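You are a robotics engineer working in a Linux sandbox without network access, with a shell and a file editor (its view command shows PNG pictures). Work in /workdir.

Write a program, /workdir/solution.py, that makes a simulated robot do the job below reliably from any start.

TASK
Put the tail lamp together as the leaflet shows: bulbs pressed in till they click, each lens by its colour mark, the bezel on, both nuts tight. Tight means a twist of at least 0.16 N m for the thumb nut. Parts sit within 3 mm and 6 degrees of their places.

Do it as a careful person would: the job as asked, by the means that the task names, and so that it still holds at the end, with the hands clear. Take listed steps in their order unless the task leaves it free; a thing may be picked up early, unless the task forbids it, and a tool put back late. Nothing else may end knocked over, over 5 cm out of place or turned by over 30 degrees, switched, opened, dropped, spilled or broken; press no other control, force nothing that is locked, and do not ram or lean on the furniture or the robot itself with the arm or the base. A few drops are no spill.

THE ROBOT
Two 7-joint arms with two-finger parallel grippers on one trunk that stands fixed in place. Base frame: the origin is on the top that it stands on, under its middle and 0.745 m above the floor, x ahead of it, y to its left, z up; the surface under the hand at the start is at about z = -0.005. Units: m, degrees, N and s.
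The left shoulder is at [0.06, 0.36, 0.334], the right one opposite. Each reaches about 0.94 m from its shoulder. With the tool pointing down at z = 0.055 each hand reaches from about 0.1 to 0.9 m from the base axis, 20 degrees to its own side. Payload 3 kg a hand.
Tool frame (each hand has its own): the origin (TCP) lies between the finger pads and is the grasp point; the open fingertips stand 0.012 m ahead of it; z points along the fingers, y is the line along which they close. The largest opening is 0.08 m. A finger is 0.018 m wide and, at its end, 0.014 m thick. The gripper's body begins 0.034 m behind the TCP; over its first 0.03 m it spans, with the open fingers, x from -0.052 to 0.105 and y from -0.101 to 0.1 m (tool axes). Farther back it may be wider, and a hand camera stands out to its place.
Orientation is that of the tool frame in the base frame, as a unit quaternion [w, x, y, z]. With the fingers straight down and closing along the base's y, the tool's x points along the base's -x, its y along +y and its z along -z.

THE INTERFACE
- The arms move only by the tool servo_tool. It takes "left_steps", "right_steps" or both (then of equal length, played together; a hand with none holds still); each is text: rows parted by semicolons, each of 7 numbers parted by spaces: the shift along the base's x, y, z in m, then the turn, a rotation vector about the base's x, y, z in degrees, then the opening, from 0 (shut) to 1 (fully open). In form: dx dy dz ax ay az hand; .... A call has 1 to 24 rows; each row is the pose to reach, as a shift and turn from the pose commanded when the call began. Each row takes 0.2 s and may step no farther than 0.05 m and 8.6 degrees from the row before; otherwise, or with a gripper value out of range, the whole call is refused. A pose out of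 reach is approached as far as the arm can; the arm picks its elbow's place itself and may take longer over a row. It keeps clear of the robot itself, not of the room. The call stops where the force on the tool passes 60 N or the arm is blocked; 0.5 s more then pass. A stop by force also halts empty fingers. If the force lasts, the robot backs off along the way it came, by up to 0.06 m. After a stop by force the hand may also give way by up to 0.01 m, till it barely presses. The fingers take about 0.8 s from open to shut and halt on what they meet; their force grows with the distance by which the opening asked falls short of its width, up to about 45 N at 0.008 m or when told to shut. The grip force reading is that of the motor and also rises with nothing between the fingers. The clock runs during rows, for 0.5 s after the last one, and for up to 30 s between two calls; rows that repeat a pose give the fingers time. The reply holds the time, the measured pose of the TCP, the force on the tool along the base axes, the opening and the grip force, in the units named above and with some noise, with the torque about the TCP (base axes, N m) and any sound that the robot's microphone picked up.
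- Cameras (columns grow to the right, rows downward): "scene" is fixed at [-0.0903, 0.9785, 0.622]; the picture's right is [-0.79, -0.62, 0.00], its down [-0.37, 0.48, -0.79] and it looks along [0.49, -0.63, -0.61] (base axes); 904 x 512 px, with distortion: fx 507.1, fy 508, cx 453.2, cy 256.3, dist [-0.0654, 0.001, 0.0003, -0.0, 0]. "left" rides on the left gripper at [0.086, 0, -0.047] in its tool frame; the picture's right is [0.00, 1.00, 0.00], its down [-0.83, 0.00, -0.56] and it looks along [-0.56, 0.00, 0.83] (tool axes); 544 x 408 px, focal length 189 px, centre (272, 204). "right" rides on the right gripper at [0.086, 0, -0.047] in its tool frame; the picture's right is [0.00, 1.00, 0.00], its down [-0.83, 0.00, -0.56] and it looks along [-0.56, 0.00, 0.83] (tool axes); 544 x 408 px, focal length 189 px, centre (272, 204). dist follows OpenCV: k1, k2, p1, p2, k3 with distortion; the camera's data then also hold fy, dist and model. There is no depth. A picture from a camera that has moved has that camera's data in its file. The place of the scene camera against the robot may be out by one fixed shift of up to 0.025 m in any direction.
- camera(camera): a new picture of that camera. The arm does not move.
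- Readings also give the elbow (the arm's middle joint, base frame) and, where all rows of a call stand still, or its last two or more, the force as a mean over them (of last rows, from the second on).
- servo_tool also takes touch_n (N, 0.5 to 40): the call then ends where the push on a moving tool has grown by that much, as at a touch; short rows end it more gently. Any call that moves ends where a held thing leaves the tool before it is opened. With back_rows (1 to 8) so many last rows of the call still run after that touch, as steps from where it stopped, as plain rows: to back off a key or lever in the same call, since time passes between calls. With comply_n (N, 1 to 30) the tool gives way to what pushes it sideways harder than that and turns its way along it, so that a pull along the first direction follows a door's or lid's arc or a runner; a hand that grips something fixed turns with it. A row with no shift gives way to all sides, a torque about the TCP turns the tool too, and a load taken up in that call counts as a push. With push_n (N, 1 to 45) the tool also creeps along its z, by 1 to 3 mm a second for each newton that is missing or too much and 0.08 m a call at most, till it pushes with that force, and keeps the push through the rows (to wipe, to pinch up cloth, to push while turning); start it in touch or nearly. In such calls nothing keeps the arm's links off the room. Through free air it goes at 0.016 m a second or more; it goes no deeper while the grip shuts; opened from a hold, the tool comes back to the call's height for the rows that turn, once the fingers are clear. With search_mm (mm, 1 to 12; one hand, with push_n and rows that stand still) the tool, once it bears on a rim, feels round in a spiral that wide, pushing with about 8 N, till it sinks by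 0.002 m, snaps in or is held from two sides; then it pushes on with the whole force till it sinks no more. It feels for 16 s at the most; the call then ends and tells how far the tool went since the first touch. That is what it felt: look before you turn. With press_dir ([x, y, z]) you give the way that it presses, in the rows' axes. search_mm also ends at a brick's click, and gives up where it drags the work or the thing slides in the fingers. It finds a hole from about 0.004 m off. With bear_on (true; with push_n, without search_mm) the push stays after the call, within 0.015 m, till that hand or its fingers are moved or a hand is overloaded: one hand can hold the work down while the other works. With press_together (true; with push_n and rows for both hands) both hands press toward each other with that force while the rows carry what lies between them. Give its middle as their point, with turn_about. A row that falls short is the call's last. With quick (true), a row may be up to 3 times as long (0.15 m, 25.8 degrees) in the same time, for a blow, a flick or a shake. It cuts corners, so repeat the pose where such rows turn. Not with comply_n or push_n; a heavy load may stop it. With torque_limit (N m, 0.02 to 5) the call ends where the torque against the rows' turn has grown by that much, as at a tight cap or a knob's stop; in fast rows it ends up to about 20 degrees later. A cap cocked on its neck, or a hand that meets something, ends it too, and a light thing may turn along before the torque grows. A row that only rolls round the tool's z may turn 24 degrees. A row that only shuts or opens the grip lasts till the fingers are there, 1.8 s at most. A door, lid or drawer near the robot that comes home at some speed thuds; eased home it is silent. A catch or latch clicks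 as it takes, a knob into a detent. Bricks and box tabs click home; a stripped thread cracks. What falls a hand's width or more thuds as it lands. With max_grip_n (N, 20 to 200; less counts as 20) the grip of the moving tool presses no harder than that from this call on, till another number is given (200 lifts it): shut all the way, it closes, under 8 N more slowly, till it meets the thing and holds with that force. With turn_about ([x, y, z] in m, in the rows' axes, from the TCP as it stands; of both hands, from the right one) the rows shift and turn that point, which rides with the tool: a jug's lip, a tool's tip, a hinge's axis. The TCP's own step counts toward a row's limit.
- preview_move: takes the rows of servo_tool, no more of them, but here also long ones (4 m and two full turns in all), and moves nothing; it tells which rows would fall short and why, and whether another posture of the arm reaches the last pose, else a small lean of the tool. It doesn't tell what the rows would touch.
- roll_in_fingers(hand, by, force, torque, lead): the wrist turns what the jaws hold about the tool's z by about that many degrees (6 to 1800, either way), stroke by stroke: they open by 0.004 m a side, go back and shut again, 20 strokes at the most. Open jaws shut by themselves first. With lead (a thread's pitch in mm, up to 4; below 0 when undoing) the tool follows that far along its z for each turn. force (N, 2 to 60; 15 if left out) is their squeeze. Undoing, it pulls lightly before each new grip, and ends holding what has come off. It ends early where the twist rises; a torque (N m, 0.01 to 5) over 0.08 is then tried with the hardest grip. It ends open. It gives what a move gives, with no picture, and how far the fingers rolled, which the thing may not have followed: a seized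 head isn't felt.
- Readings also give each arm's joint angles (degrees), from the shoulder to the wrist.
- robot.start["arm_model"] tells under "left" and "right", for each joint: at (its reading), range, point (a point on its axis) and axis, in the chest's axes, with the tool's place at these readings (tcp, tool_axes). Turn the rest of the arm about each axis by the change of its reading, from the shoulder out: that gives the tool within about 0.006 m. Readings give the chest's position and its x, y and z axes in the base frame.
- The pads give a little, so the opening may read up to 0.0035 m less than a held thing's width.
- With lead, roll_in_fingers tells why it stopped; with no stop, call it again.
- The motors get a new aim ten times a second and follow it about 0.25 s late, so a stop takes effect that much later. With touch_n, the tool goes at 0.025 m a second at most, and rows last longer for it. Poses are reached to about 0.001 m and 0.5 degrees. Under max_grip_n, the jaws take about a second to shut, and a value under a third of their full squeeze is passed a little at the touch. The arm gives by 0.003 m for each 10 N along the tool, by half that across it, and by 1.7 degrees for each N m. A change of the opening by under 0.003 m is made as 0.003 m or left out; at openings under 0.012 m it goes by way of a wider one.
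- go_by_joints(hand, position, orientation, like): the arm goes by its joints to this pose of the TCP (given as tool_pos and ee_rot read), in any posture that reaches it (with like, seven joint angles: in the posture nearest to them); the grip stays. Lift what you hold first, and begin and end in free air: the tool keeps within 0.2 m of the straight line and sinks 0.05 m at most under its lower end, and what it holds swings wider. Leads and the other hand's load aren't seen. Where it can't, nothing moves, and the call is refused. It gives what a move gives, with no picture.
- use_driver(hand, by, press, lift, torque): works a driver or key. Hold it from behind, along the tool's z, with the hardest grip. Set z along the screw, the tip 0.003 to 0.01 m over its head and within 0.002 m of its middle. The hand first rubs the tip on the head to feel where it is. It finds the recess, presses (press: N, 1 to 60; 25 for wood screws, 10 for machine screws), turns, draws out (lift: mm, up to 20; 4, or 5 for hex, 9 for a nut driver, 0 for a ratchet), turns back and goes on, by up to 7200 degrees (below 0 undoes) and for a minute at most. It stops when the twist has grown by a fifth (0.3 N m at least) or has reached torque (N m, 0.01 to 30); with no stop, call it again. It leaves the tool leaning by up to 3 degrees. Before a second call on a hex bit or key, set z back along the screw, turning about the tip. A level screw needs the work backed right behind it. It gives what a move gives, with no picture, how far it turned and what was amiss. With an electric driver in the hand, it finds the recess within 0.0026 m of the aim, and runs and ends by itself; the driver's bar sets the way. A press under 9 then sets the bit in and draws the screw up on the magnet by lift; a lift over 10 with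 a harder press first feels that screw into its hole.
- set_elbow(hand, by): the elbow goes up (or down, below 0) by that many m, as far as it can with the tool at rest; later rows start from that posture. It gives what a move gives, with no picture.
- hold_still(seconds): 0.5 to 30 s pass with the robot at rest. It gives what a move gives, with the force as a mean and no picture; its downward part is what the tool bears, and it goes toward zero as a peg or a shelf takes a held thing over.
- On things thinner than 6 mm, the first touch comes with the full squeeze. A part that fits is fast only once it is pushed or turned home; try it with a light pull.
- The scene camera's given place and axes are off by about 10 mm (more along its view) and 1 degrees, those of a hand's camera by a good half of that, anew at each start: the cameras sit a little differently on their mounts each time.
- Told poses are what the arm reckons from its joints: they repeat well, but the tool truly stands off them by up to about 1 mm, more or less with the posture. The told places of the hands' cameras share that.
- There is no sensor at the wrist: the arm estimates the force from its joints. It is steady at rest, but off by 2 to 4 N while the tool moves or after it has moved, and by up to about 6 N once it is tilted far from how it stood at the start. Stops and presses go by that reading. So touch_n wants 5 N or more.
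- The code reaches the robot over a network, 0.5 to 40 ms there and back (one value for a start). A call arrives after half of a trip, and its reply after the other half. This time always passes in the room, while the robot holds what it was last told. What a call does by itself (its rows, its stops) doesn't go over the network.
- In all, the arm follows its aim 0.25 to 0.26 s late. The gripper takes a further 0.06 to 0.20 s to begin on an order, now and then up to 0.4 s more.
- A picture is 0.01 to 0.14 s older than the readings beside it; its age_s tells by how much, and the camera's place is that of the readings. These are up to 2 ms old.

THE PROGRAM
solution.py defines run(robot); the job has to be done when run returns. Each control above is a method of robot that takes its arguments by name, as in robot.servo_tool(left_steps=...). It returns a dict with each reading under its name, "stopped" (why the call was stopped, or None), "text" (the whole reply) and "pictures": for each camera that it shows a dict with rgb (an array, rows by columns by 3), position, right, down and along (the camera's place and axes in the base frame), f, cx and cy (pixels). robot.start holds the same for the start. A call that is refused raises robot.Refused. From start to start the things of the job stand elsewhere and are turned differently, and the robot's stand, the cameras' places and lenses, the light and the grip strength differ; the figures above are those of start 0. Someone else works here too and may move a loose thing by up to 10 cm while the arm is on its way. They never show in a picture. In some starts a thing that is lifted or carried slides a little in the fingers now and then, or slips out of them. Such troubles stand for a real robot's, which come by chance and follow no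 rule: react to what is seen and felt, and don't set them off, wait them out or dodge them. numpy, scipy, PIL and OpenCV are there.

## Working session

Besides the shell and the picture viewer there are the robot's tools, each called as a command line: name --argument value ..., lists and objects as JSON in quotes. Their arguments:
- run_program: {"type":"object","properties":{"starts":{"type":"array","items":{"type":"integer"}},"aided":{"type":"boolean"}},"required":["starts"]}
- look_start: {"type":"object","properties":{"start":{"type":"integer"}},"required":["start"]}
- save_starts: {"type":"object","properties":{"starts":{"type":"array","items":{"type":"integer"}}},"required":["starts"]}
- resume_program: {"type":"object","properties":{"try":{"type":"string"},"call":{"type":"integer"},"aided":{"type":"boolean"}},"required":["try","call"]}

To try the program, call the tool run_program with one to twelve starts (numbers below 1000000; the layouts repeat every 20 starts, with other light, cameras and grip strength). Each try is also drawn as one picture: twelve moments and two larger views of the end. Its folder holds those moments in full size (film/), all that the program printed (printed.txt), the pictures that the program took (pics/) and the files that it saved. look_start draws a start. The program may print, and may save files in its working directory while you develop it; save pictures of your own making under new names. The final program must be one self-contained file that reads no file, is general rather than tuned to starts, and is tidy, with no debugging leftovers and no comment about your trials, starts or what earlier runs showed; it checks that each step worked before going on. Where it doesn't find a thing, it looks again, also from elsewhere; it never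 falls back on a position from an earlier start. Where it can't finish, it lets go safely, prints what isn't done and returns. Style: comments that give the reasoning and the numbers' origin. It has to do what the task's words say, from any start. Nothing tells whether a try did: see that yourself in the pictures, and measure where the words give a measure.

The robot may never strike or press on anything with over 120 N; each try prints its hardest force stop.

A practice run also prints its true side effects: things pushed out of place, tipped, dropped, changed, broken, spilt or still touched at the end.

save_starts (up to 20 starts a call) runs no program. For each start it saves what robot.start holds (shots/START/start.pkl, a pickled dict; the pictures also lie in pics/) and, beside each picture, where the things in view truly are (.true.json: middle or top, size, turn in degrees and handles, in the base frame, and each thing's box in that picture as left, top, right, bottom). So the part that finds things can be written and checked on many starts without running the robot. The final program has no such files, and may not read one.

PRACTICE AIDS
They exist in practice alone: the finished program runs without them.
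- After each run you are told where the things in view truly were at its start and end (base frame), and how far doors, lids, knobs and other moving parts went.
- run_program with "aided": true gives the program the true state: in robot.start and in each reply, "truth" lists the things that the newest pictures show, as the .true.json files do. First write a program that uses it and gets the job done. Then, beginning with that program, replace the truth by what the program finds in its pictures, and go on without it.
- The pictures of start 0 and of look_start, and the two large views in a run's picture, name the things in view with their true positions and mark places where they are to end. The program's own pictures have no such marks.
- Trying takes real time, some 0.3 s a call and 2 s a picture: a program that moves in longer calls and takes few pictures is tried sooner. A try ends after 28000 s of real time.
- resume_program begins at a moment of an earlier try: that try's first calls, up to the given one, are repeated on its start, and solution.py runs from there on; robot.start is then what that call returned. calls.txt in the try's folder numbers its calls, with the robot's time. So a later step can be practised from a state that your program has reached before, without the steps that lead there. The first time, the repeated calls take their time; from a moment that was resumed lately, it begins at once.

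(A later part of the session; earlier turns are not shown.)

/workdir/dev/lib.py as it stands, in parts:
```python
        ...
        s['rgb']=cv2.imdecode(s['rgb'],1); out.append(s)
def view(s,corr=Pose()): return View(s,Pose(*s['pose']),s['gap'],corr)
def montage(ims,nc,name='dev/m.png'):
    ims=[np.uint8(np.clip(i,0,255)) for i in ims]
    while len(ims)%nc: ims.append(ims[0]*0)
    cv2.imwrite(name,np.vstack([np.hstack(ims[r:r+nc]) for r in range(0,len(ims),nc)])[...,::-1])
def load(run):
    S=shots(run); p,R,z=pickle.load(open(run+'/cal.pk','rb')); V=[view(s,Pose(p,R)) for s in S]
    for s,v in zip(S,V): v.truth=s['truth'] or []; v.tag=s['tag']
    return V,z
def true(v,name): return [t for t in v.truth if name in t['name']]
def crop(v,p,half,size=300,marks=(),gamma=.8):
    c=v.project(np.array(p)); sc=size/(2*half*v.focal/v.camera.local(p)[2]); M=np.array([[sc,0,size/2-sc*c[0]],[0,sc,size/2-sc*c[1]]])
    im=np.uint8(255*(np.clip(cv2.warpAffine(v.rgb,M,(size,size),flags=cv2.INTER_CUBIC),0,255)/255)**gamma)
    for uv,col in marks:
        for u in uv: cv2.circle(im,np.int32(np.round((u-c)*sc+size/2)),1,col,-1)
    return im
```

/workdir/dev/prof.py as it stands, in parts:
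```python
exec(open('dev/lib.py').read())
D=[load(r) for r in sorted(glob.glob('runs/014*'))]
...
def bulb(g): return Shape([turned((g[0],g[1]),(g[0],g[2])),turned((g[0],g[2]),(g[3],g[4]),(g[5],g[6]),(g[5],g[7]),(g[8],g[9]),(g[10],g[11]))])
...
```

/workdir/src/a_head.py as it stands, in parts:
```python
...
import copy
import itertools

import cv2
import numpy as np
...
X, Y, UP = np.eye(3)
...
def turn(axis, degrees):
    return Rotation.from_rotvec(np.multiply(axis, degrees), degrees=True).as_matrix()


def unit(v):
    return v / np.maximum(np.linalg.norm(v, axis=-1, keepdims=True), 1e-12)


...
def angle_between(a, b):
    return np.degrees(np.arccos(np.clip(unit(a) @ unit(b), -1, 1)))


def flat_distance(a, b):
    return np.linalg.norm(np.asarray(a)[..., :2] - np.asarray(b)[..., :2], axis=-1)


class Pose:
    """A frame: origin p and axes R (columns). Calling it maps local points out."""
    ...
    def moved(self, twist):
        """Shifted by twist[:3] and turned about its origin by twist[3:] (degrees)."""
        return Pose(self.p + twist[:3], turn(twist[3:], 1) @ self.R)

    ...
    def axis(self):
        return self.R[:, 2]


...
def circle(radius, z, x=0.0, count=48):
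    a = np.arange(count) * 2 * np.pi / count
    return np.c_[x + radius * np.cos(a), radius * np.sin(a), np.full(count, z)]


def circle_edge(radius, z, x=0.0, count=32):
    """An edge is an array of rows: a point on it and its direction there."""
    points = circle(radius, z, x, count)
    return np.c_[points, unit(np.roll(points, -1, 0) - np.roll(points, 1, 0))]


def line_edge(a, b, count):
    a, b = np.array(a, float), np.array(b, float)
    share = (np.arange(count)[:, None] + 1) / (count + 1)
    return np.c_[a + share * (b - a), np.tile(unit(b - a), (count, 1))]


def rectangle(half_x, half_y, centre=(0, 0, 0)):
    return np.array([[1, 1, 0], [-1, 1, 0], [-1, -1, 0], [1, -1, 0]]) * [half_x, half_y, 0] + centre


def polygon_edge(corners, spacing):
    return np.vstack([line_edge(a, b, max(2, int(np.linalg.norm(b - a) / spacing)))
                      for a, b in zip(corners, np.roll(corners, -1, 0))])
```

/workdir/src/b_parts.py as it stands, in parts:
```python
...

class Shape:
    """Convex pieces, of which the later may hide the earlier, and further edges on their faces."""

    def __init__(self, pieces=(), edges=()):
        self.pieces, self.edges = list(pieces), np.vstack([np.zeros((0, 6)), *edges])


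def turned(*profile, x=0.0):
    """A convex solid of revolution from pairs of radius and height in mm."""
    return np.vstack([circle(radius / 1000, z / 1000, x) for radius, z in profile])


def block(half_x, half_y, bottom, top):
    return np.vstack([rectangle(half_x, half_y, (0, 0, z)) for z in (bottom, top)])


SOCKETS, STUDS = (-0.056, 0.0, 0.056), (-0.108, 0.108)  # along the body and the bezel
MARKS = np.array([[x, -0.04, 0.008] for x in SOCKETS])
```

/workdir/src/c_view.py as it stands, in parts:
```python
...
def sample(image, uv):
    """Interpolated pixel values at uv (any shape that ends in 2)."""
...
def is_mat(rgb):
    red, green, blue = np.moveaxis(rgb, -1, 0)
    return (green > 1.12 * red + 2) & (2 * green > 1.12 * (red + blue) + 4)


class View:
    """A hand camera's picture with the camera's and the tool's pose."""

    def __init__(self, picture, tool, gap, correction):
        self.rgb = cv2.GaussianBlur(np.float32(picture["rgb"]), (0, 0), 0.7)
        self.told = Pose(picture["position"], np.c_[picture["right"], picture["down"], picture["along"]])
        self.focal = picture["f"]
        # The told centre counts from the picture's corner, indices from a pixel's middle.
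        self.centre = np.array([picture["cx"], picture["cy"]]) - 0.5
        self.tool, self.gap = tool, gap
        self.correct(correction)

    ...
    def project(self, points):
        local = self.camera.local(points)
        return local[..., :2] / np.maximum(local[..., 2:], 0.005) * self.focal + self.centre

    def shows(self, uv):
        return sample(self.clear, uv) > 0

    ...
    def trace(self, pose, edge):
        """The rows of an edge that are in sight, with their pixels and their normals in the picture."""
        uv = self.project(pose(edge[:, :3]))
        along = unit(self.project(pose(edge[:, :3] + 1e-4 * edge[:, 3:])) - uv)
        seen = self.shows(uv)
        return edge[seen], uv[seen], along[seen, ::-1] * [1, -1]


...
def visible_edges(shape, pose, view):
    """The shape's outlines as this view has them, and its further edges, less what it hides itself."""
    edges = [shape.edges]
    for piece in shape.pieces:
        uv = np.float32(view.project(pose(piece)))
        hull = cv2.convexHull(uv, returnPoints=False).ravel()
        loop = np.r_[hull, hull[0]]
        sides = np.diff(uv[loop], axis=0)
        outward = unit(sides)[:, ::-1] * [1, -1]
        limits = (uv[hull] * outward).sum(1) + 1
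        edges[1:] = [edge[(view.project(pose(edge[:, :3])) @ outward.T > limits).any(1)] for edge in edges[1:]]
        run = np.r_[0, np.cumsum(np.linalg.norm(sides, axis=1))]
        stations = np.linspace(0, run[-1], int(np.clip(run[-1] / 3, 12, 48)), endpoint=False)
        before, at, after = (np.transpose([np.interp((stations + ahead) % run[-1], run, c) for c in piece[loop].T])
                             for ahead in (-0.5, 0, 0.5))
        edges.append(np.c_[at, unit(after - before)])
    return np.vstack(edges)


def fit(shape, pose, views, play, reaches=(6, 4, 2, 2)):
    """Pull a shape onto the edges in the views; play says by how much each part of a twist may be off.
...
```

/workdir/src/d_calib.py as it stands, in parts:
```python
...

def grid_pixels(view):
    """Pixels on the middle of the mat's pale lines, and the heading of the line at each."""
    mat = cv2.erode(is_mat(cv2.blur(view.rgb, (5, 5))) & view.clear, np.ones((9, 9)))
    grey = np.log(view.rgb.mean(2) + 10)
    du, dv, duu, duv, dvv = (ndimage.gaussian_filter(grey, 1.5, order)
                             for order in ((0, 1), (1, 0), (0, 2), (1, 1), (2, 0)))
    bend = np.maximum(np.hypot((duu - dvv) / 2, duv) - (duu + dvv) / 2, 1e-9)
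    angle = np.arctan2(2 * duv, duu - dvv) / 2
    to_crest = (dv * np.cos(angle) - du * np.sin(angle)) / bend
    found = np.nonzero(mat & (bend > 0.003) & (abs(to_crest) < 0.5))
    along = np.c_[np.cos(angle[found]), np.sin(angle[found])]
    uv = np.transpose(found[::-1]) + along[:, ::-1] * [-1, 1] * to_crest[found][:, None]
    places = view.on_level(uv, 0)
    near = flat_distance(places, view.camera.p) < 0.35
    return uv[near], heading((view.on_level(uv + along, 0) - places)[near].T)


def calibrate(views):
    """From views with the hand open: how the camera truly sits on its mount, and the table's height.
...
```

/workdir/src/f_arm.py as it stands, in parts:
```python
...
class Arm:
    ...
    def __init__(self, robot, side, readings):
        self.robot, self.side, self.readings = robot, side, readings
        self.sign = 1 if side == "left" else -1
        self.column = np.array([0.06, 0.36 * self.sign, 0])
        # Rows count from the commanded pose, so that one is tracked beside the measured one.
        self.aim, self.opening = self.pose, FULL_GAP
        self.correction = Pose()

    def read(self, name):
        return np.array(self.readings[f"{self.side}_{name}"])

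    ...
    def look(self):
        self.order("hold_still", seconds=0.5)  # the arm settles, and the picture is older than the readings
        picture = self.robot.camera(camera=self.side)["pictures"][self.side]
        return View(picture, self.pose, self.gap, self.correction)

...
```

```bash
cd /workdir; python - <<'E'
p='src/b_parts.py'; s=open(p).read()
s=s[:s.index("class Shape:")]+'''def turned(*profile, x=0.0):
    """A convex solid of revolution from pairs of radius and height in mm."""
    return np.vstack([circle(radius / 1000, z / 1000, x) for radius, z in profile])


def block(half_x, half_y, bottom, top):
    return np.vstack([rectangle(half_x, half_y, (0, 0, z)) for z in (bottom, top)])


def paleness(rgb):
    """In ratios, so that a white part stands out from the tray in the shade too."""
    return np.log(rgb.min(-1) + 15)


def warmth(rgb):
    return np.log(rgb[..., 0] + 15)


def hue_between(low, high):
    """Makes a measure of how strongly a colour has a hue in this range, where red is 0 and yellow 60."""
    def likeness(rgb):
        red, green, blue = np.moveaxis(rgb, -1, 0)
        hue = np.degrees(np.arctan2(np.sqrt(3) * (green - blue), 2 * red - green - blue))
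        return np.clip(np.minimum(hue - low, high - hue) / 6 + 0.5, 0, 1) * np.ptp(rgb, axis=-1) / (rgb.max(-1) + 20)
    return likeness


@dataclass(eq=False)
class Kind:
    """A kind of thing. Its z axis is up when it is mounted."""
    name: str
    likeness: object     # tells its colour from the ground's
    inside: np.ndarray   # seen from above: points that have that colour,
    outside: np.ndarray  # and points beside them that have not
    rests: list          # the ways it can lie: the tilt of its axis, its origin's height over the ground
    pieces: list         # convex solids, of which the later may hide the earlier
    edges: np.ndarray = None  # further edges on its faces
    width: float = 0.0   # between the pads
    is_round: bool = True


SOCKETS, STUDS = (-0.056, 0.0, 0.056), (-0.108, 0.108)  # along the body and the bezel
MARKS = np.array([[x, -0.04, 0.008] for x in SOCKETS])
TRAY_FLOOR = 0.004

BULB = Kind("bulb", paleness, turned((1, 0), (5, 0), (9, 0)), turned((17, 0)), [(78, 0.0125), (0, 0.0285)],
            [turned((7.4, -28), (7.4, -11.8)),
             turned((7.4, -11.8), (11.6, -6.2), (12.4, -3.2), (12.4, 3.9), (10.2, 8.1), (4.3, 12.2))], width=0.0245)
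LENSES = [Kind(f"{colour} lens", likeness, turned((3, 8), (11, 8), (18, 8)), turned((31, 8)),
               [(0, 0.024), (95, 0.0238), (180, 0.024)],
               [turned((26.1, -24), (26.1, -22)), turned((23, -22), (23, 10.2), (19.1, 18.4), (9.7, 23.5))], width=0.046)
          for colour, likeness in (("white", paleness), ("red", hue_between(-25, 13)), ("orange", hue_between(14, 48)))]
NUT = Kind("thumb nut", hue_between(29, 75), turned((5.5, 8), (8, 8)), turned((16, 8)),
           [(0, 0.009), (90, 0.0112), (180, 0.009)], [turned((7, -9), (7, -3)), turned((11.1, -3), (11.1, 9))],
           circle_edge(0.0029, 0.009, count=10), width=0.0226)

BEZEL_RIM = np.vstack([circle_edge(0.0295, 0.004, x) for x in SOCKETS])
BEZEL_ENDS = np.vstack([circle_edge(0.011, 0.004, x, 16) for x in STUDS])
BEZEL = Kind("bezel", paleness,
             np.vstack([turned((26.5, 4), x=x) for x in SOCKETS] + [turned((7, 4), x=0.9 * x) for x in STUDS]),
             np.vstack([turned((19, 4), (34, 4), x=x) for x in SOCKETS] + [turned((16, 4), x=x) for x in STUDS]),
             [(0, 0.011), (0, 0.004)], [],
             np.vstack([BEZEL_RIM[abs(BEZEL_RIM[:, 1]) > 0.013], BEZEL_ENDS[abs(BEZEL_ENDS[:, 0]) > 0.107]]
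                       + [circle_edge(0.0235, 0.004, x) for x in SOCKETS]
                       + [circle_edge(0.0035, 0.004, x, 12) for x in STUDS]
                       + [line_edge((x, y, 0.004), (0.8 * x, y, 0.004), 6) for x in STUDS for y in (-0.011, 0.011)]),
             width=0.0585, is_round=False)
BODY = Kind("lamp body", warmth,
            np.vstack([turned((10, 21), (16, 21), x=x) for x in SOCKETS] + [turned((5, 21), x=x) for x in STUDS]),
            np.vstack([turned((24, 21), x=x) for x in SOCKETS] + [turned((13, 21), x=x) for x in STUDS]), [(0, 0)],
            [block(0.128, 0.048, 0, 0.008), block(0.121, 0.0305, 0.008, 0.016)]
            + [turned((15, 16.5), (18.5, 23.5), x=x) for x in SOCKETS]
            + [turned((8.2, 19), x=x) for x in STUDS] + [turned((2.9, 19), (2.9, 37.5), x=x) for x in STUDS],
            np.vstack([circle_edge(radius, z, x, 20) for x in SOCKETS for radius, z in ((0.0082, 0.029), (0.0165, 0.023))]),
            width=0.0625, is_round=False)
# An A3 sheet that leans back along its x axis; the origin is the middle of its foot.
SHEET = np.array([[0, -0.21, 0.003], [0, 0.21, 0.003], [0.14, 0.21, 0.265], [0.14, -0.21, 0.265]])
LEAFLET = Kind("leaflet", lambda rgb: paleness(rgb) - is_mat(rgb), np.linspace([0.006, -0.21, 0], [0.006, 0.21, 0], 60),
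               np.linspace([-0.006, -0.21, 0], [-0.006, 0.21, 0], 60), [(0, 0)], [SHEET])
'''
open(p,'w').write(s)
p='src/a_head.py'; s=open(p).read(); s=s.replace("import itertools\n","import itertools\nfrom dataclasses import dataclass\n"); open(p,'w').write(s)
p='src/c_view.py'; s=open(p).read()
s=s.replace("    edges = [shape.edges]\n","    edges = [np.zeros((0, 6)) if shape.edges is None else shape.edges]\n").replace("shape.edges","kind.edges").replace("shape.pieces","kind.pieces").replace("(shape,","(kind,")
s=s.replace('''tool, gap, correction):
        self.rgb = cv2.GaussianBlur(np.float32(picture["rgb"]), (0, 0), 0.7)''','''tool, gap, correction, cast):
        self.rgb = cv2.GaussianBlur(np.float32(picture["rgb"] / cast), (0, 0), 0.7)''')
open(p,'w').write(s)
p='src/d_calib.py'; s=open(p).read()
s=s.replace('''def grid_pixels''','''def colour_cast(views):
    """The camera's tint, read off the palest things in sight: the leaflet, the fingers."""
    pixels = np.vstack([view.rgb[::3, ::3].reshape(-1, 3) for view in views])
    pixels = pixels[pixels.max(1) < 245]
    palest = pixels[pixels.min(1) >= np.percentile(pixels.min(1), 93)]
    return np.median(palest / palest.mean(1, keepdims=True), 0)


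def grid_pixels''')
open(p,'w').write(s)
p='src/f_arm.py'; s=open(p).read()
s=s.replace("self.correction = Pose()","self.correction, self.cast = Pose(), 1").replace("self.gap, self.correction)","self.gap, self.correction, self.cast)")
open(p,'w').write(s)
p='dev/lib.py'; s=open(p).read()
s=s.replace("def view(s,corr=Pose()): return View(s,Pose(*s['pose']),s['gap'],corr)","def view(s,corr=Pose(),cast=1): return View(s,Pose(*s['pose']),s['gap'],corr,cast)")
s=s.replace("""p,R,z=pickle.load(open(run+'/cal.pk','rb')); V=[view(s,Pose(p,R)) for s in S]""","""cast=colour_cast([view(s) for s in S[:6]])
    try: p,R,z=pickle.load(open(run+'/cal.pk','rb'))
    except OSError: c,z=calibrate([view(s,cast=cast) for s in S[:6]]); p,R=c.p,c.R; pickle.dump((p,R,z),open(run+'/cal.pk','wb'))
    V=[view(s,Pose(p,R),cast) for s in S]""")
open(p,'w').write(s)
E
rm runs/014*/cal.pk
cat > src/e_find.py <<'E'


# ---------------------------------------------------------------- finding things

CELL = 0.002
# The part of the table that the left hand can work on, as a map.
MAP = np.dstack(np.mgrid[0:0.72:CELL, -0.42:0.9:CELL])


def from_above(view, z, cells=MAP):
    """The view as a map of whatever lies at height z, and how steeply it sees each cell."""
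    uv = view.project(np.dstack([cells, np.full(cells.shape[:2], z)]))
    steepness = np.cos(np.arctan2(flat_distance(cells, view.camera.p), view.camera.p[2] - z))
    return sample(view.rgb, uv), np.float32(steepness * view.shows(uv))


def likely_places(kind, views, table, count):
    """Where, and turned how, the map looks most like the kind does from above."""
    maps, steepness = zip(*(from_above(view, table + kind.rests[0][1] + kind.inside[0, 2] + 0.002) for view in views))
    weights = np.array(steepness) ** 10 + 1e-9
    likeness = cv2.GaussianBlur(np.float32(np.average(kind.likeness(np.array(maps)), 0, weights)), (0, 0), 1)
    half = int(np.linalg.norm(kind.outside, axis=1).max() / CELL) + 2
    scores, yaws = np.zeros((2, *likeness.shape), np.float32)
    for yaw in [0] if kind.is_round else range(-90, 90, 3):
        stencil = np.zeros((2 * half + 1, 2 * half + 1), np.float32)
        for points, sign in ((kind.inside, 1), (kind.outside, -1)):
            np.add.at(stencil, tuple(np.int32((turn(UP, yaw) @ points.T)[:2] / CELL + half + 0.5)), sign / len(points))
        score = cv2.filter2D(likeness, -1, stencil) * (np.max(steepness, 0) > 0.6)
        scores, yaws = np.maximum(score, scores), np.where(score > scores, yaw, yaws)
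    peaks = np.nonzero((scores == ndimage.maximum_filter(scores, 15)) & (scores > 0.12))
    return [(MAP[peaks][i], yaws[peaks][i], scores[peaks][i]) for i in np.argsort(-scores[peaks])[:count]]


def best_views(views, point, count=3):
    showing = [view for view in views if view.shows(view.project(point))]
    return sorted(showing, key=lambda view: np.linalg.norm(view.camera.p - point))[:count]


def play(across, up, tilt, yaw):
    return np.array([across, across, up, tilt, tilt, yaw])


def pose_at(kind, place, yaw, views, table):
    """The way of lying at this place that the views bear out best, and how well."""
    trials = []
    for rank, (tilt, height) in enumerate(kind.rests):
        point = np.r_[place, table + height + 0.002]
        for way in range(0, 360, 45) if tilt % 180 else [yaw]:
            pose, support = fit(kind, Pose(point, turn(UP, way) @ turn(Y, tilt)), best_views(views, point),
                                play(0.005, 0.004, 0.3, 20), (4, 3, 2))
            trials.append((support - 0.02 * rank, pose))
    _, pose = max(trials, key=lambda trial: trial[0])
    return fit(kind, pose, best_views(views, pose.p), play(0.003, 0.003, 0.5, 15), (3, 2, 2))
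E
cat > dev/tfind.py <<'E'
exec(open('dev/lib.py').read())
K={'bulb':[BULB],'lens':LENSES,'nut':[NUT],'bezel':[BEZEL],'body':[BODY],'leaf':[LEAFLET]}
runs=sorted(glob.glob('runs/'+sys.argv[1])); D=[]
for r in runs: V,z=load(r); D.append((V[:6],z))
for kind in sum([K[a] for a in sys.argv[2:]],[]):
    good=[];bad=[];miss=[];t0=time.time()
    for r,(V,z) in zip(runs,D):
        T=[]
        for v in V:
            for t in true(v,kind.name):
                if all(flat_distance(t['centre'],u['centre'])>.012 for u in T): T.append(t)
        hit=set()
        for rank,(xy,yaw,sc) in enumerate(likely_places(kind,V,z,14 if kind in(BULB,NUT) else 4)):
            p,s=pose_at(kind,xy,yaw,V,z); c=p({BULB:[0,0,-.008],BODY:[0,0,.019],LEAFLET:[.096,0,.1325]}.get(kind,[0,0,0]))
            d=[flat_distance(t['centre'],c) for t in T]; j=np.argmin(d)
            if d[j]<(.03 if kind is LEAFLET else .012) and j not in hit: hit.add(j); good.append([rank,sc,s,*abs(c-T[j]['centre'])*1e3,abs(angle_between(p.axis,UP)-(T[j].get('tilt') or 0))])
            else: bad.append((round(s,2),round(float(sc),2),r[-3:],(p.p-UP*z).round(3).tolist()))
        miss+=[(r[-3:],T[j]['centre']) for j in range(len(T)) if j not in hit]
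    print('==',kind.name,'%.1fs'%((time.time()-t0)/len(D)),'miss',miss); print(np.percentile(good,[0,50,100],axis=0).round(2)); print(str(sorted(bad)[::-1][:4]).replace('np.float64',''))
E
python dev/tfind.py '014*' bulb lens nut bezel body leaf
```

```text
== bulb 1.2s miss [('102', [0.244, 0.649, 0.011])]
[[ 0.    0.62  0.58  0.06  0.06  0.02  0.  ]
 [ 2.    0.77  0.74  0.83  1.15  0.56  0.02]
 [ 5.    0.91  0.85  8.94  8.53  7.68 77.99]]
[((0.68), 0.79, '102', [0.238, 0.652, 0.016]), ((0.57), 0.65, '104', [0.245, -0.157, 0.015]), ((0.55), 0.54, '102', [0.037, 0.279, 0.015]), ((0.53), 0.54, '109', [0.036, 0.279, 0.016])]
== white lens 0.6s miss []
[[0.   0.66 0.65 0.07 0.06 0.19 0.02]
 [0.   0.72 0.82 0.66 0.41 1.47 0.04]
 [1.   0.94 0.85 2.45 1.45 1.94 0.16]]
[((0.37), 0.82, '106', [0.579, -0.055, 0.026]), ((0.36), 0.67, '104', [0.234, -0.157, 0.028]), ((0.36), 0.66, '109', [0.405, 0.768, 0.023]), ((0.35), 0.82, '104', [0.563, -0.087, 0.027])]
== red lens 0.6s miss []
[[0.   0.45 0.6  0.09 0.02 0.03 0.03]
 [0.   0.49 0.67 0.51 0.47 0.96 0.04]
 [0.   0.56 0.75 2.48 1.85 1.63 0.11]]
[((0.51), 0.24, '103', [0.453, -0.356, 0.028]), ((0.5), 0.22, '107', [0.292, -0.42, 0.026]), ((0.47), 0.32, '102', [0.545, 0.073, 0.026]), ((0.47), 0.21, '106', [0.332, -0.382, 0.025])]
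== orange lens 0.7s miss []
[[0.   0.48 0.64 0.06 0.05 0.29 0.04]
 [0.   0.53 0.75 0.51 0.27 1.11 0.09]
 [0.   0.59 0.78 0.93 1.   1.69 0.11]]
[((0.45), 0.33, '106', [0.578, -0.001, 0.025]), ((0.4), 0.36, '102', [0.543, 0.113, 0.023]), ((0.4), 0.32, '107', [0.534, 0.747, 0.023]), ((0.36), 0.37, '108', [0.677, 0.526, 0.027])]
== thumb nut 1.2s miss []
[[0.   0.35 0.6  0.06 0.02 0.02 0.  ]
 [0.5  0.51 0.82 0.25 0.43 1.13 0.02]
 [1.   0.55 0.88 2.62 1.69 3.62 0.04]]
[((0.66), 0.29, '102', [0.178, 0.854, 0.013]), ((0.64), 0.2, '104', [0.324, 0.176, 0.017]), ((0.63), 0.26, '109', [0.584, 0.071, 0.012]), ((0.62), 0.22, '105', [0.328, 0.157, 0.012])]
== bezel 1.1s miss []
[[0.   0.6  0.73 0.03 0.19 0.21 0.05]
 [0.   0.68 0.9  0.37 0.52 0.95 0.19]
 [0.   0.73 0.95 2.14 1.21 2.36 0.44]]
[((0.6), 0.29, '104', [0.28, -0.156, 0.015]), ((0.59), 0.31, '106', [0.281, -0.152, 0.014]), ((0.58), 0.27, '104', [0.392, -0.153, 0.015]), ((0.57), 0.31, '102', [0.273, -0.056, 0.014])]
== lamp body 1.1s miss []
[[0.   0.63 0.57 0.12 0.02 0.   0.1 ]
 [0.   0.73 0.72 0.53 0.21 0.57 0.27]
 [0.   0.8  0.79 1.09 0.48 1.34 0.5 ]]
[((0.48), 0.34, '109', [0.353, 0.262, 0.0]), ((0.48), 0.32, '102', [0.369, 0.227, -0.0]), ((0.46), 0.32, '107', [0.366, 0.107, 0.0]), ((0.43), 0.3, '104', [0.359, 0.219, 0.001])]
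== leaflet 0.2s miss [('101', [0.575, 0.305, 0.124]), ('102', [0.571, 0.201, 0.128]), ('107', [0.616, 0.037, 0.128]), ('108', [0.579, 0.293, 0.123]), ('109', [0.577, 0.242, 0.129])]
[[ 0.    0.31  0.36  1.04  0.12  0.59  0.02]
 [ 0.    0.81  0.81  1.73  0.5   1.48  0.16]
 [ 3.    1.34  0.88  6.09 25.48  3.02  0.27]]
[((1.0), 0.83, '108', [0.701, -0.166, 0.001]), ((0.58), 0.81, '108', [0.7, -0.086, -0.0]), ((0.56), 0.87, '104', [0.691, 0.457, 0.002]), ((0.54), 0.64, '106', [0.695, 0.605, 0.004])]
```

```bash
cd /workdir; sed -i 's/\[(0, 0)\], \[SHEET\])/[(0, 0)], [SHEET], is_round=False)/' src/b_parts.py; cat > dev/vfind.py <<'E'
exec(open('dev/lib.py').read())
ims=[]
for r in sorted(glob.glob('runs/'+sys.argv[1])):
    V,z=load(r); V=V[:6]
    for xy,yaw,sc in likely_places(BULB,V,z,8):
        if min(flat_distance(t['centre'],xy) for t in true(V[0],'bulb')+true(V[1],'bulb'))<.02:
            p,s=pose_at(BULB,xy,yaw,V,z); v=best_views(V,p.p)[0]
            im=crop(v,p.p,.04,190,[(v.trace(p,visible_edges(BULB,p,v))[1],(255,0,0))]); cv2.putText(im,f'{r[-3:]} {s:.2f} h{(p.p[2]-z)*1e3:.1f}',(3,15),0,.5,(255,255,0)); ims.append(im)
montage(ims,10)
E
python dev/vfind.py '014*'
```

```text
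(no output)
```

View /workdir/dev/m.png

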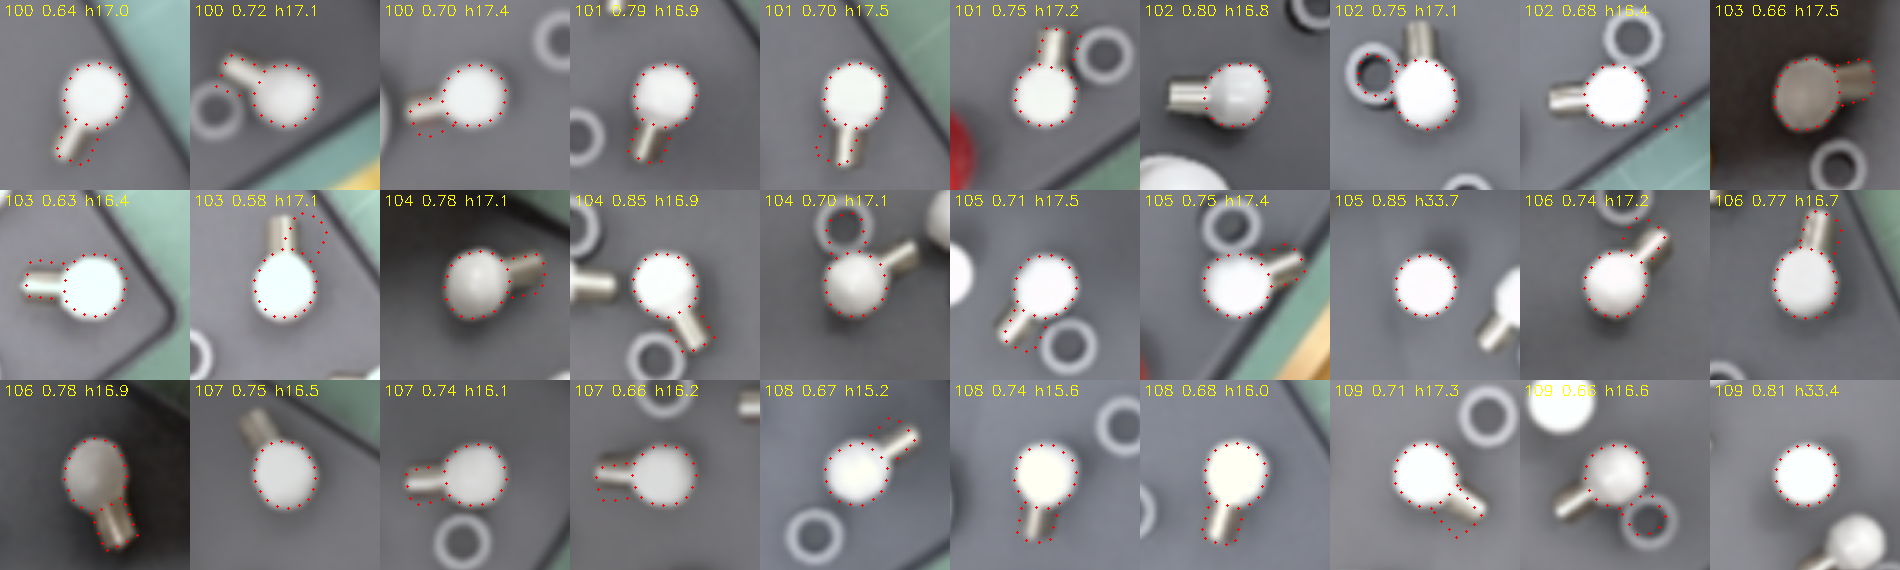

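```bash
cd /workdir; python - <<'E'
p='src/e_find.py'; s=open(p).read()
s=s[:s.index("def pose_at(")]+'''def with_base_found(bulb, views):
    """Turn a lying bulb so that its base covers the bright, yellowish streak beside the ball.

    The base mirrors the tray at its outline, so edges tell little about it.
    """
    poses = [bulb.moved(np.r_[0, 0, 0, 0, 0, yaw]) for yaw in range(0, 360, 3)]
    points = np.array([[(0, y, -z) for z in (16, 19, 22, 25)] for y in (-11, 11, -5, -2.5, 0, 2.5, 5)]) / 1000
    streak = 0
    for view in views:
        uv = view.project(np.array([pose(points) for pose in poses]))
        logs = np.log(sample(view.rgb, uv) + 15)
        tone = 4 * logs[..., 0] - 3 * logs[..., 2]
        rays = unit(np.array([pose(points[4]) for pose in poses]) - view.camera.p)
        past_ball = np.linalg.norm(np.cross(rays, bulb.p - view.camera.p), axis=-1) > 0.0135
        streak = streak + (tone[:, 2:].mean(1) - tone[:, :2].mean(1)) * past_ball * view.shows(uv[:, 4])
    return poses[np.argmax(streak.mean(1) + streak.min(1))]


def stands_out(kind, pose, views):
    """The share of its surroundings that a thing at this pose beats in its own colour."""
    shares = []
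    for view in views:
        rim = visible_edges(replace(kind, edges=None), pose, view)[:, :3]
        outside = rim + 0.005 * unit(rim) if kind.is_round else kind.outside
        within, beside = (kind.likeness(sample(view.rgb, view.project(pose(points)))) for points in (kind.inside, outside))
        shares.append(np.mean(np.percentile(within, 30) > beside + 0.15))
    return np.mean(sorted(shares)[-2:]) if shares else 0.0


def pose_at(kind, place, yaw, views, table):
    """The way of lying at this place that the views bear out best, and how well (0 to 1)."""
    trials = []
    for rank, (tilt, height) in enumerate(kind.rests):
        point = np.r_[place, table + height + 0.002]
        near = best_views(views, point)
        for way in range(0, 360, 45) if tilt % 180 and kind is not BULB else [yaw]:
            pose, support = fit(GLOBE if kind is BULB else kind, Pose(point, turn(UP, way) @ turn(Y, tilt)), near,
                                play(0.005, 0.004, 0.3, 20), (5, 3, 2, 2))
            trials.append((support - 0.02 * rank - 15 * max(abs(pose.p[2] - point[2]) - 0.003, 0), pose, near))
    support, pose, near = max(trials, key=lambda trial: trial[0])
    if kind is BULB and near and pose.axis[2] < 0.9:
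        pose = with_base_found(pose, near)
    return pose, support * stands_out(kind, pose, near)
'''
open(p,'w').write(s)
p='src/b_parts.py'; s=open(p).read()
s=s.replace("LENSES = [","GLOBE = replace(BULB, pieces=BULB.pieces[1:])\nLENSES = [")
open(p,'w').write(s)
E
sed -i 's/from dataclasses import dataclass/from dataclasses import dataclass, replace/' src/a_head.py; python dev/tfind.py '014*' bulb lens nut bezel body leaf;python dev/vfind.py '014*'
```

```text
== bulb 0.5s miss []
[[0.   0.62 0.6  0.04 0.06 0.02 0.  ]
 [2.   0.78 0.8  0.72 0.45 0.46 0.  ]
 [5.   0.91 0.89 2.64 2.62 2.04 1.  ]]
[((0.52), 0.65, '104', [0.244, -0.158, 0.014]), ((0.48), 0.5, '100', [0.488, -0.014, 0.018]), ((0.46), 0.55, '102', [0.423, -0.046, 0.013]), ((0.44), 0.69, '101', [0.252, 0.413, 0.009])]
== white lens 0.7s miss []
[[0.   0.66 0.66 0.01 0.01 0.24 0.01]
 [0.   0.72 0.82 0.66 0.42 1.42 0.01]
 [1.   0.94 0.86 2.48 1.51 1.88 0.04]]
[((0.26), 0.68, '103', [0.52, -0.066, 0.024]), ((0.25), 0.69, '101', [0.46, -0.001, 0.025]), ((0.25), 0.67, '104', [0.234, -0.158, 0.028]), ((0.24), 0.67, '107', [0.211, -0.185, 0.029])]
== red lens 0.7s miss []
[[0.   0.45 0.59 0.09 0.03 0.07 0.01]
 [0.   0.49 0.67 0.49 0.43 0.71 0.01]
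 [0.   0.56 0.75 2.5  2.22 1.43 0.03]]
[((0.25), 0.27, '104', [0.31, -0.335, 0.025]), ((0.24), 0.46, '105', [0.469, 0.616, 0.025]), ((0.23), 0.24, '108', [0.408, -0.243, 0.024]), ((0.22), 0.29, '102', [0.442, -0.274, 0.025])]
== orange lens 0.7s miss []
[[0.   0.48 0.62 0.08 0.06 0.26 0.01]
 [0.   0.53 0.74 0.49 0.28 1.05 0.02]
 [0.   0.59 0.77 0.96 1.04 1.6  0.04]]
[((0.34), 0.33, '106', [0.577, -0.0, 0.026]), ((0.27), 0.35, '103', [0.6, 0.364, 0.023]), ((0.26), 0.33, '109', [0.665, 0.488, 0.025]), ((0.22), 0.32, '107', [0.534, 0.747, 0.023])]
== thumb nut 1.4s miss []
[[0.   0.35 0.6  0.   0.04 0.05 0.  ]
 [0.5  0.51 0.81 0.26 0.38 1.19 0.  ]
 [1.   0.55 0.87 2.56 1.72 3.29 0.01]]
[((0.49), 0.24, '109', [0.271, 0.185, 0.015]), ((0.49), 0.19, '101', [0.276, 0.348, 0.015]), ((0.42), 0.31, '108', [0.512, -0.389, 0.013]), ((0.42), 0.19, '105', [0.37, 0.2, 0.014])]
== bezel 1.1s miss []
[[0.   0.6  0.66 0.04 0.2  0.23 0.02]
 [0.   0.68 0.78 0.36 0.53 0.94 0.08]
 [0.   0.73 0.83 2.14 1.2  2.33 0.17]]
[((0.28), 0.27, '104', [0.392, -0.153, 0.015]), ((0.26), 0.26, '107', [0.366, -0.198, 0.014]), ((0.23), 0.3, '106', [0.388, -0.188, 0.014]), ((0.23), 0.29, '104', [0.28, -0.156, 0.015])]
== lamp body 1.1s miss []
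[[0.   0.63 0.57 0.12 0.   0.03 0.05]
 [0.   0.73 0.72 0.52 0.18 0.54 0.1 ]
 [0.   0.8  0.77 1.12 0.5  1.32 0.19]]
[((0.24), 0.34, '109', [0.353, 0.262, 0.001]), ((0.24), 0.32, '102', [0.369, 0.228, 0.001]), ((0.23), 0.37, '101', [0.228, 0.378, 0.001]), ((0.23), 0.32, '107', [0.366, 0.107, 0.001])]
== leaflet 0.9s miss [('102', [0.571, 0.201, 0.128]), ('105', [0.637, 0.154, 0.128]), ('107', [0.616, 0.037, 0.128])]
[[0.   1.01 0.74 0.28 0.05 0.46 0.02]
 [0.   1.28 0.82 0.79 0.35 0.86 0.05]
 [2.   1.38 0.86 1.2  2.47 1.92 0.06]]
[((0.76), 0.98, '100', [0.689, -0.094, 0.001]), ((0.75), 1.12, '108', [0.7, -0.121, 0.001]), ((0.51), 1.14, '105', [0.511, 0.692, 0.002]), ((0.49), 1.14, '105', [0.477, 0.696, 0.002])]
```

View /workdir/dev/m.png

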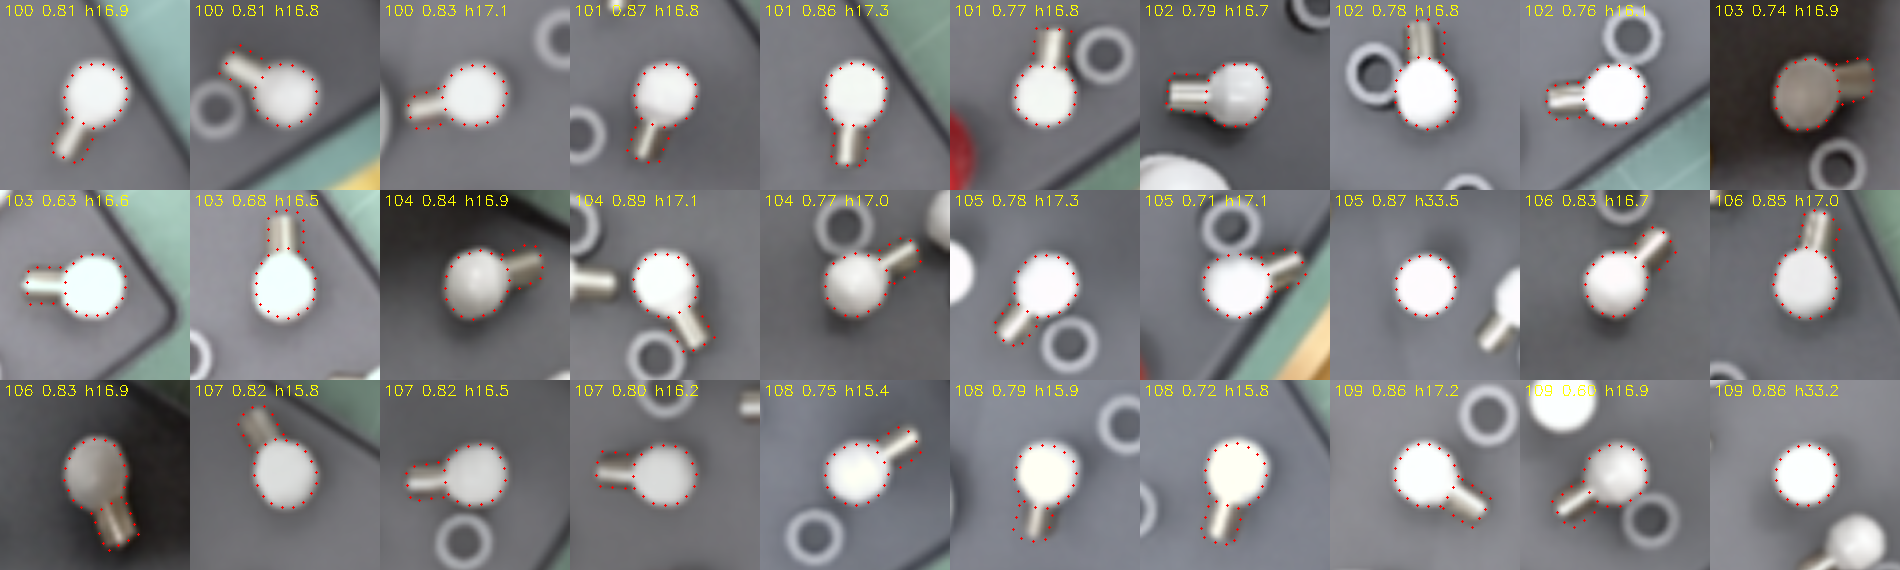

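```bash
cd /workdir; python - <<'E'
p='src/b_parts.py'; s=open(p).read()
a=s.index('BODY = Kind'); b=s.index("            [block(0.128")
s=s[:a]+'''BODY = Kind("lamp body", darkness,
            np.vstack([polygon_edge(rectangle(0.12, 0.027, (0, 0, 0.012)), 0.004)[:, :3]]),
            np.vstack([polygon_edge(rectangle(0.137, 0.057, (0, 0, 0.012)), 0.002)[:, :3]]
                      + [turned((13, 21), x=x) for x in SOCKETS] + [turned((5, 19), x=x) for x in STUDS]), [(0, 0)],
'''+s[b:]
s=s.replace('''def warmth(rgb):
    return np.log(rgb[..., 0] + 15)
''','''def darkness(rgb):
    return -np.log(rgb[..., 1] + 15)


def paperiness(rgb):
    return paleness(rgb) - 3 * np.minimum(np.ptp(rgb, axis=-1) / (rgb.max(-1) + 20), 0.25)
''')
a=s.index('LEAFLET = ')
s=s[:a]+'''LEAFLET = Kind("leaflet", paperiness, np.linspace([0.006, -0.205, 0], [0.006, 0.205, 0], 60),
               np.vstack([np.linspace([-0.006, -0.21, 0], [-0.006, 0.21, 0], 60)]
                         + [np.linspace([0.005, side * 0.218, 0], [0.005, side * 0.25, 0], 20) for side in (-1, 1)]),
               [(0, 0)], [SHEET], is_round=False)
'''
open(p,'w').write(s)
E
python dev/tfind.py '014*' body leaf; python - <<'E'
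import cv2,glob
f=sorted(glob.glob('/workdir/runs/014_start104/film/*')); print(len(f),f[:3]); 
ims=[cv2.imread(x) for x in f]; print(ims[0].shape)
import numpy as np
cv2.imwrite('/workdir/dev/m.png',np.hstack([ims[5],ims[8]]))
E
```

```text
== lamp body 0.9s miss []
[[0.   0.53 0.56 0.12 0.01 0.02 0.05]
 [0.   0.68 0.72 0.52 0.18 0.54 0.11]
 [0.   0.73 0.77 1.08 0.5  1.32 0.19]]
[((0.29), 0.43, '103', [0.341, 0.333, 0.0]), ((0.27), 0.49, '108', [0.236, 0.385, -0.001]), ((0.27), 0.44, '101', [0.226, 0.381, 0.002]), ((0.26), 0.38, '109', [0.353, 0.262, -0.0])]
== leaflet 1.2s miss [('100', [0.557, 0.289, 0.128]), ('104', [0.603, 0.068, 0.125]), ('105', [0.637, 0.154, 0.128]), ('106', [0.61, 0.1, 0.127]), ('107', [0.616, 0.037, 0.128]), ('108', [0.579, 0.293, 0.123])]
[[ 2.    0.65  0.06  0.12  0.02  0.31  0.01]
 [ 2.    0.73  0.81  0.62  0.88  1.36  0.04]
 [ 3.    0.83  0.85  7.41 17.41  2.11  0.06]]
[((0.31), 0.79, '108', [0.276, -0.169, 0.001]), ((0.28), 0.86, '109', [0.417, -0.17, 0.002]), ((0.28), 0.78, '109', [0.302, -0.184, 0.002]), ((0.28), 0.73, '102', [0.42, -0.206, 0.001])]
12 ['/workdir/runs/014_start104/film/00_0s.png', '/workdir/runs/014_start104/film/01_5s.png', '/workdir/runs/014_start104/film/02_17s.png']
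(400, 640, 3)
```

View /workdir/dev/m.png

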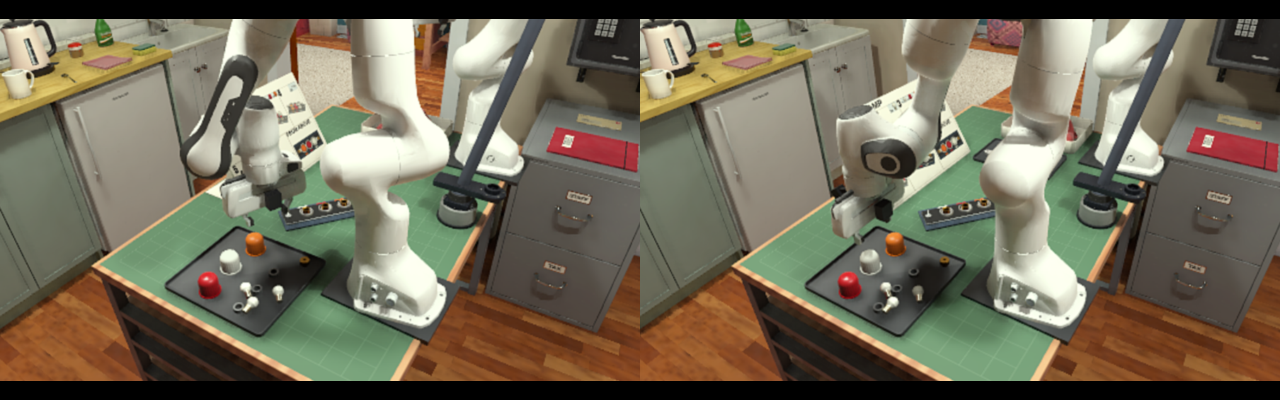

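```bash
cd /workdir; cat > dev/z.py <<'E'
exec(open('dev/lib.py').read())
ims=[]
for st in (100,105,107):
    V,z=load(f'runs/014_start{st}'); V=V[:6]
    maps,steep=zip(*(from_above(v,z+.002) for v in V)); w=np.array(steep)**10+1e-9
    ims.append((np.array(maps)*w[...,None]).sum(0)/w.sum(0)[...,None]); l=np.average(paperiness(np.array(maps)),0,w); im=np.dstack([(l-3.5)*120]*3).clip(0,255).astype(np.uint8)
    for xy,yaw,s in likely_places(LEAFLET,V,z,6):
        P=Pose([*xy,0],turn(UP,yaw))(SHEET[:2])[:,:2]; P=np.int32((P-[0,-.42])/CELL)[:,::-1]; cv2.line(im,P[0].tolist(),P[1].tolist(),(255,0,0))
    ims.append(im)
montage([ims[i] for i in (0,2,4,1,3,5)],3)
E
python dev/z.py
```

```text
(no output)
```

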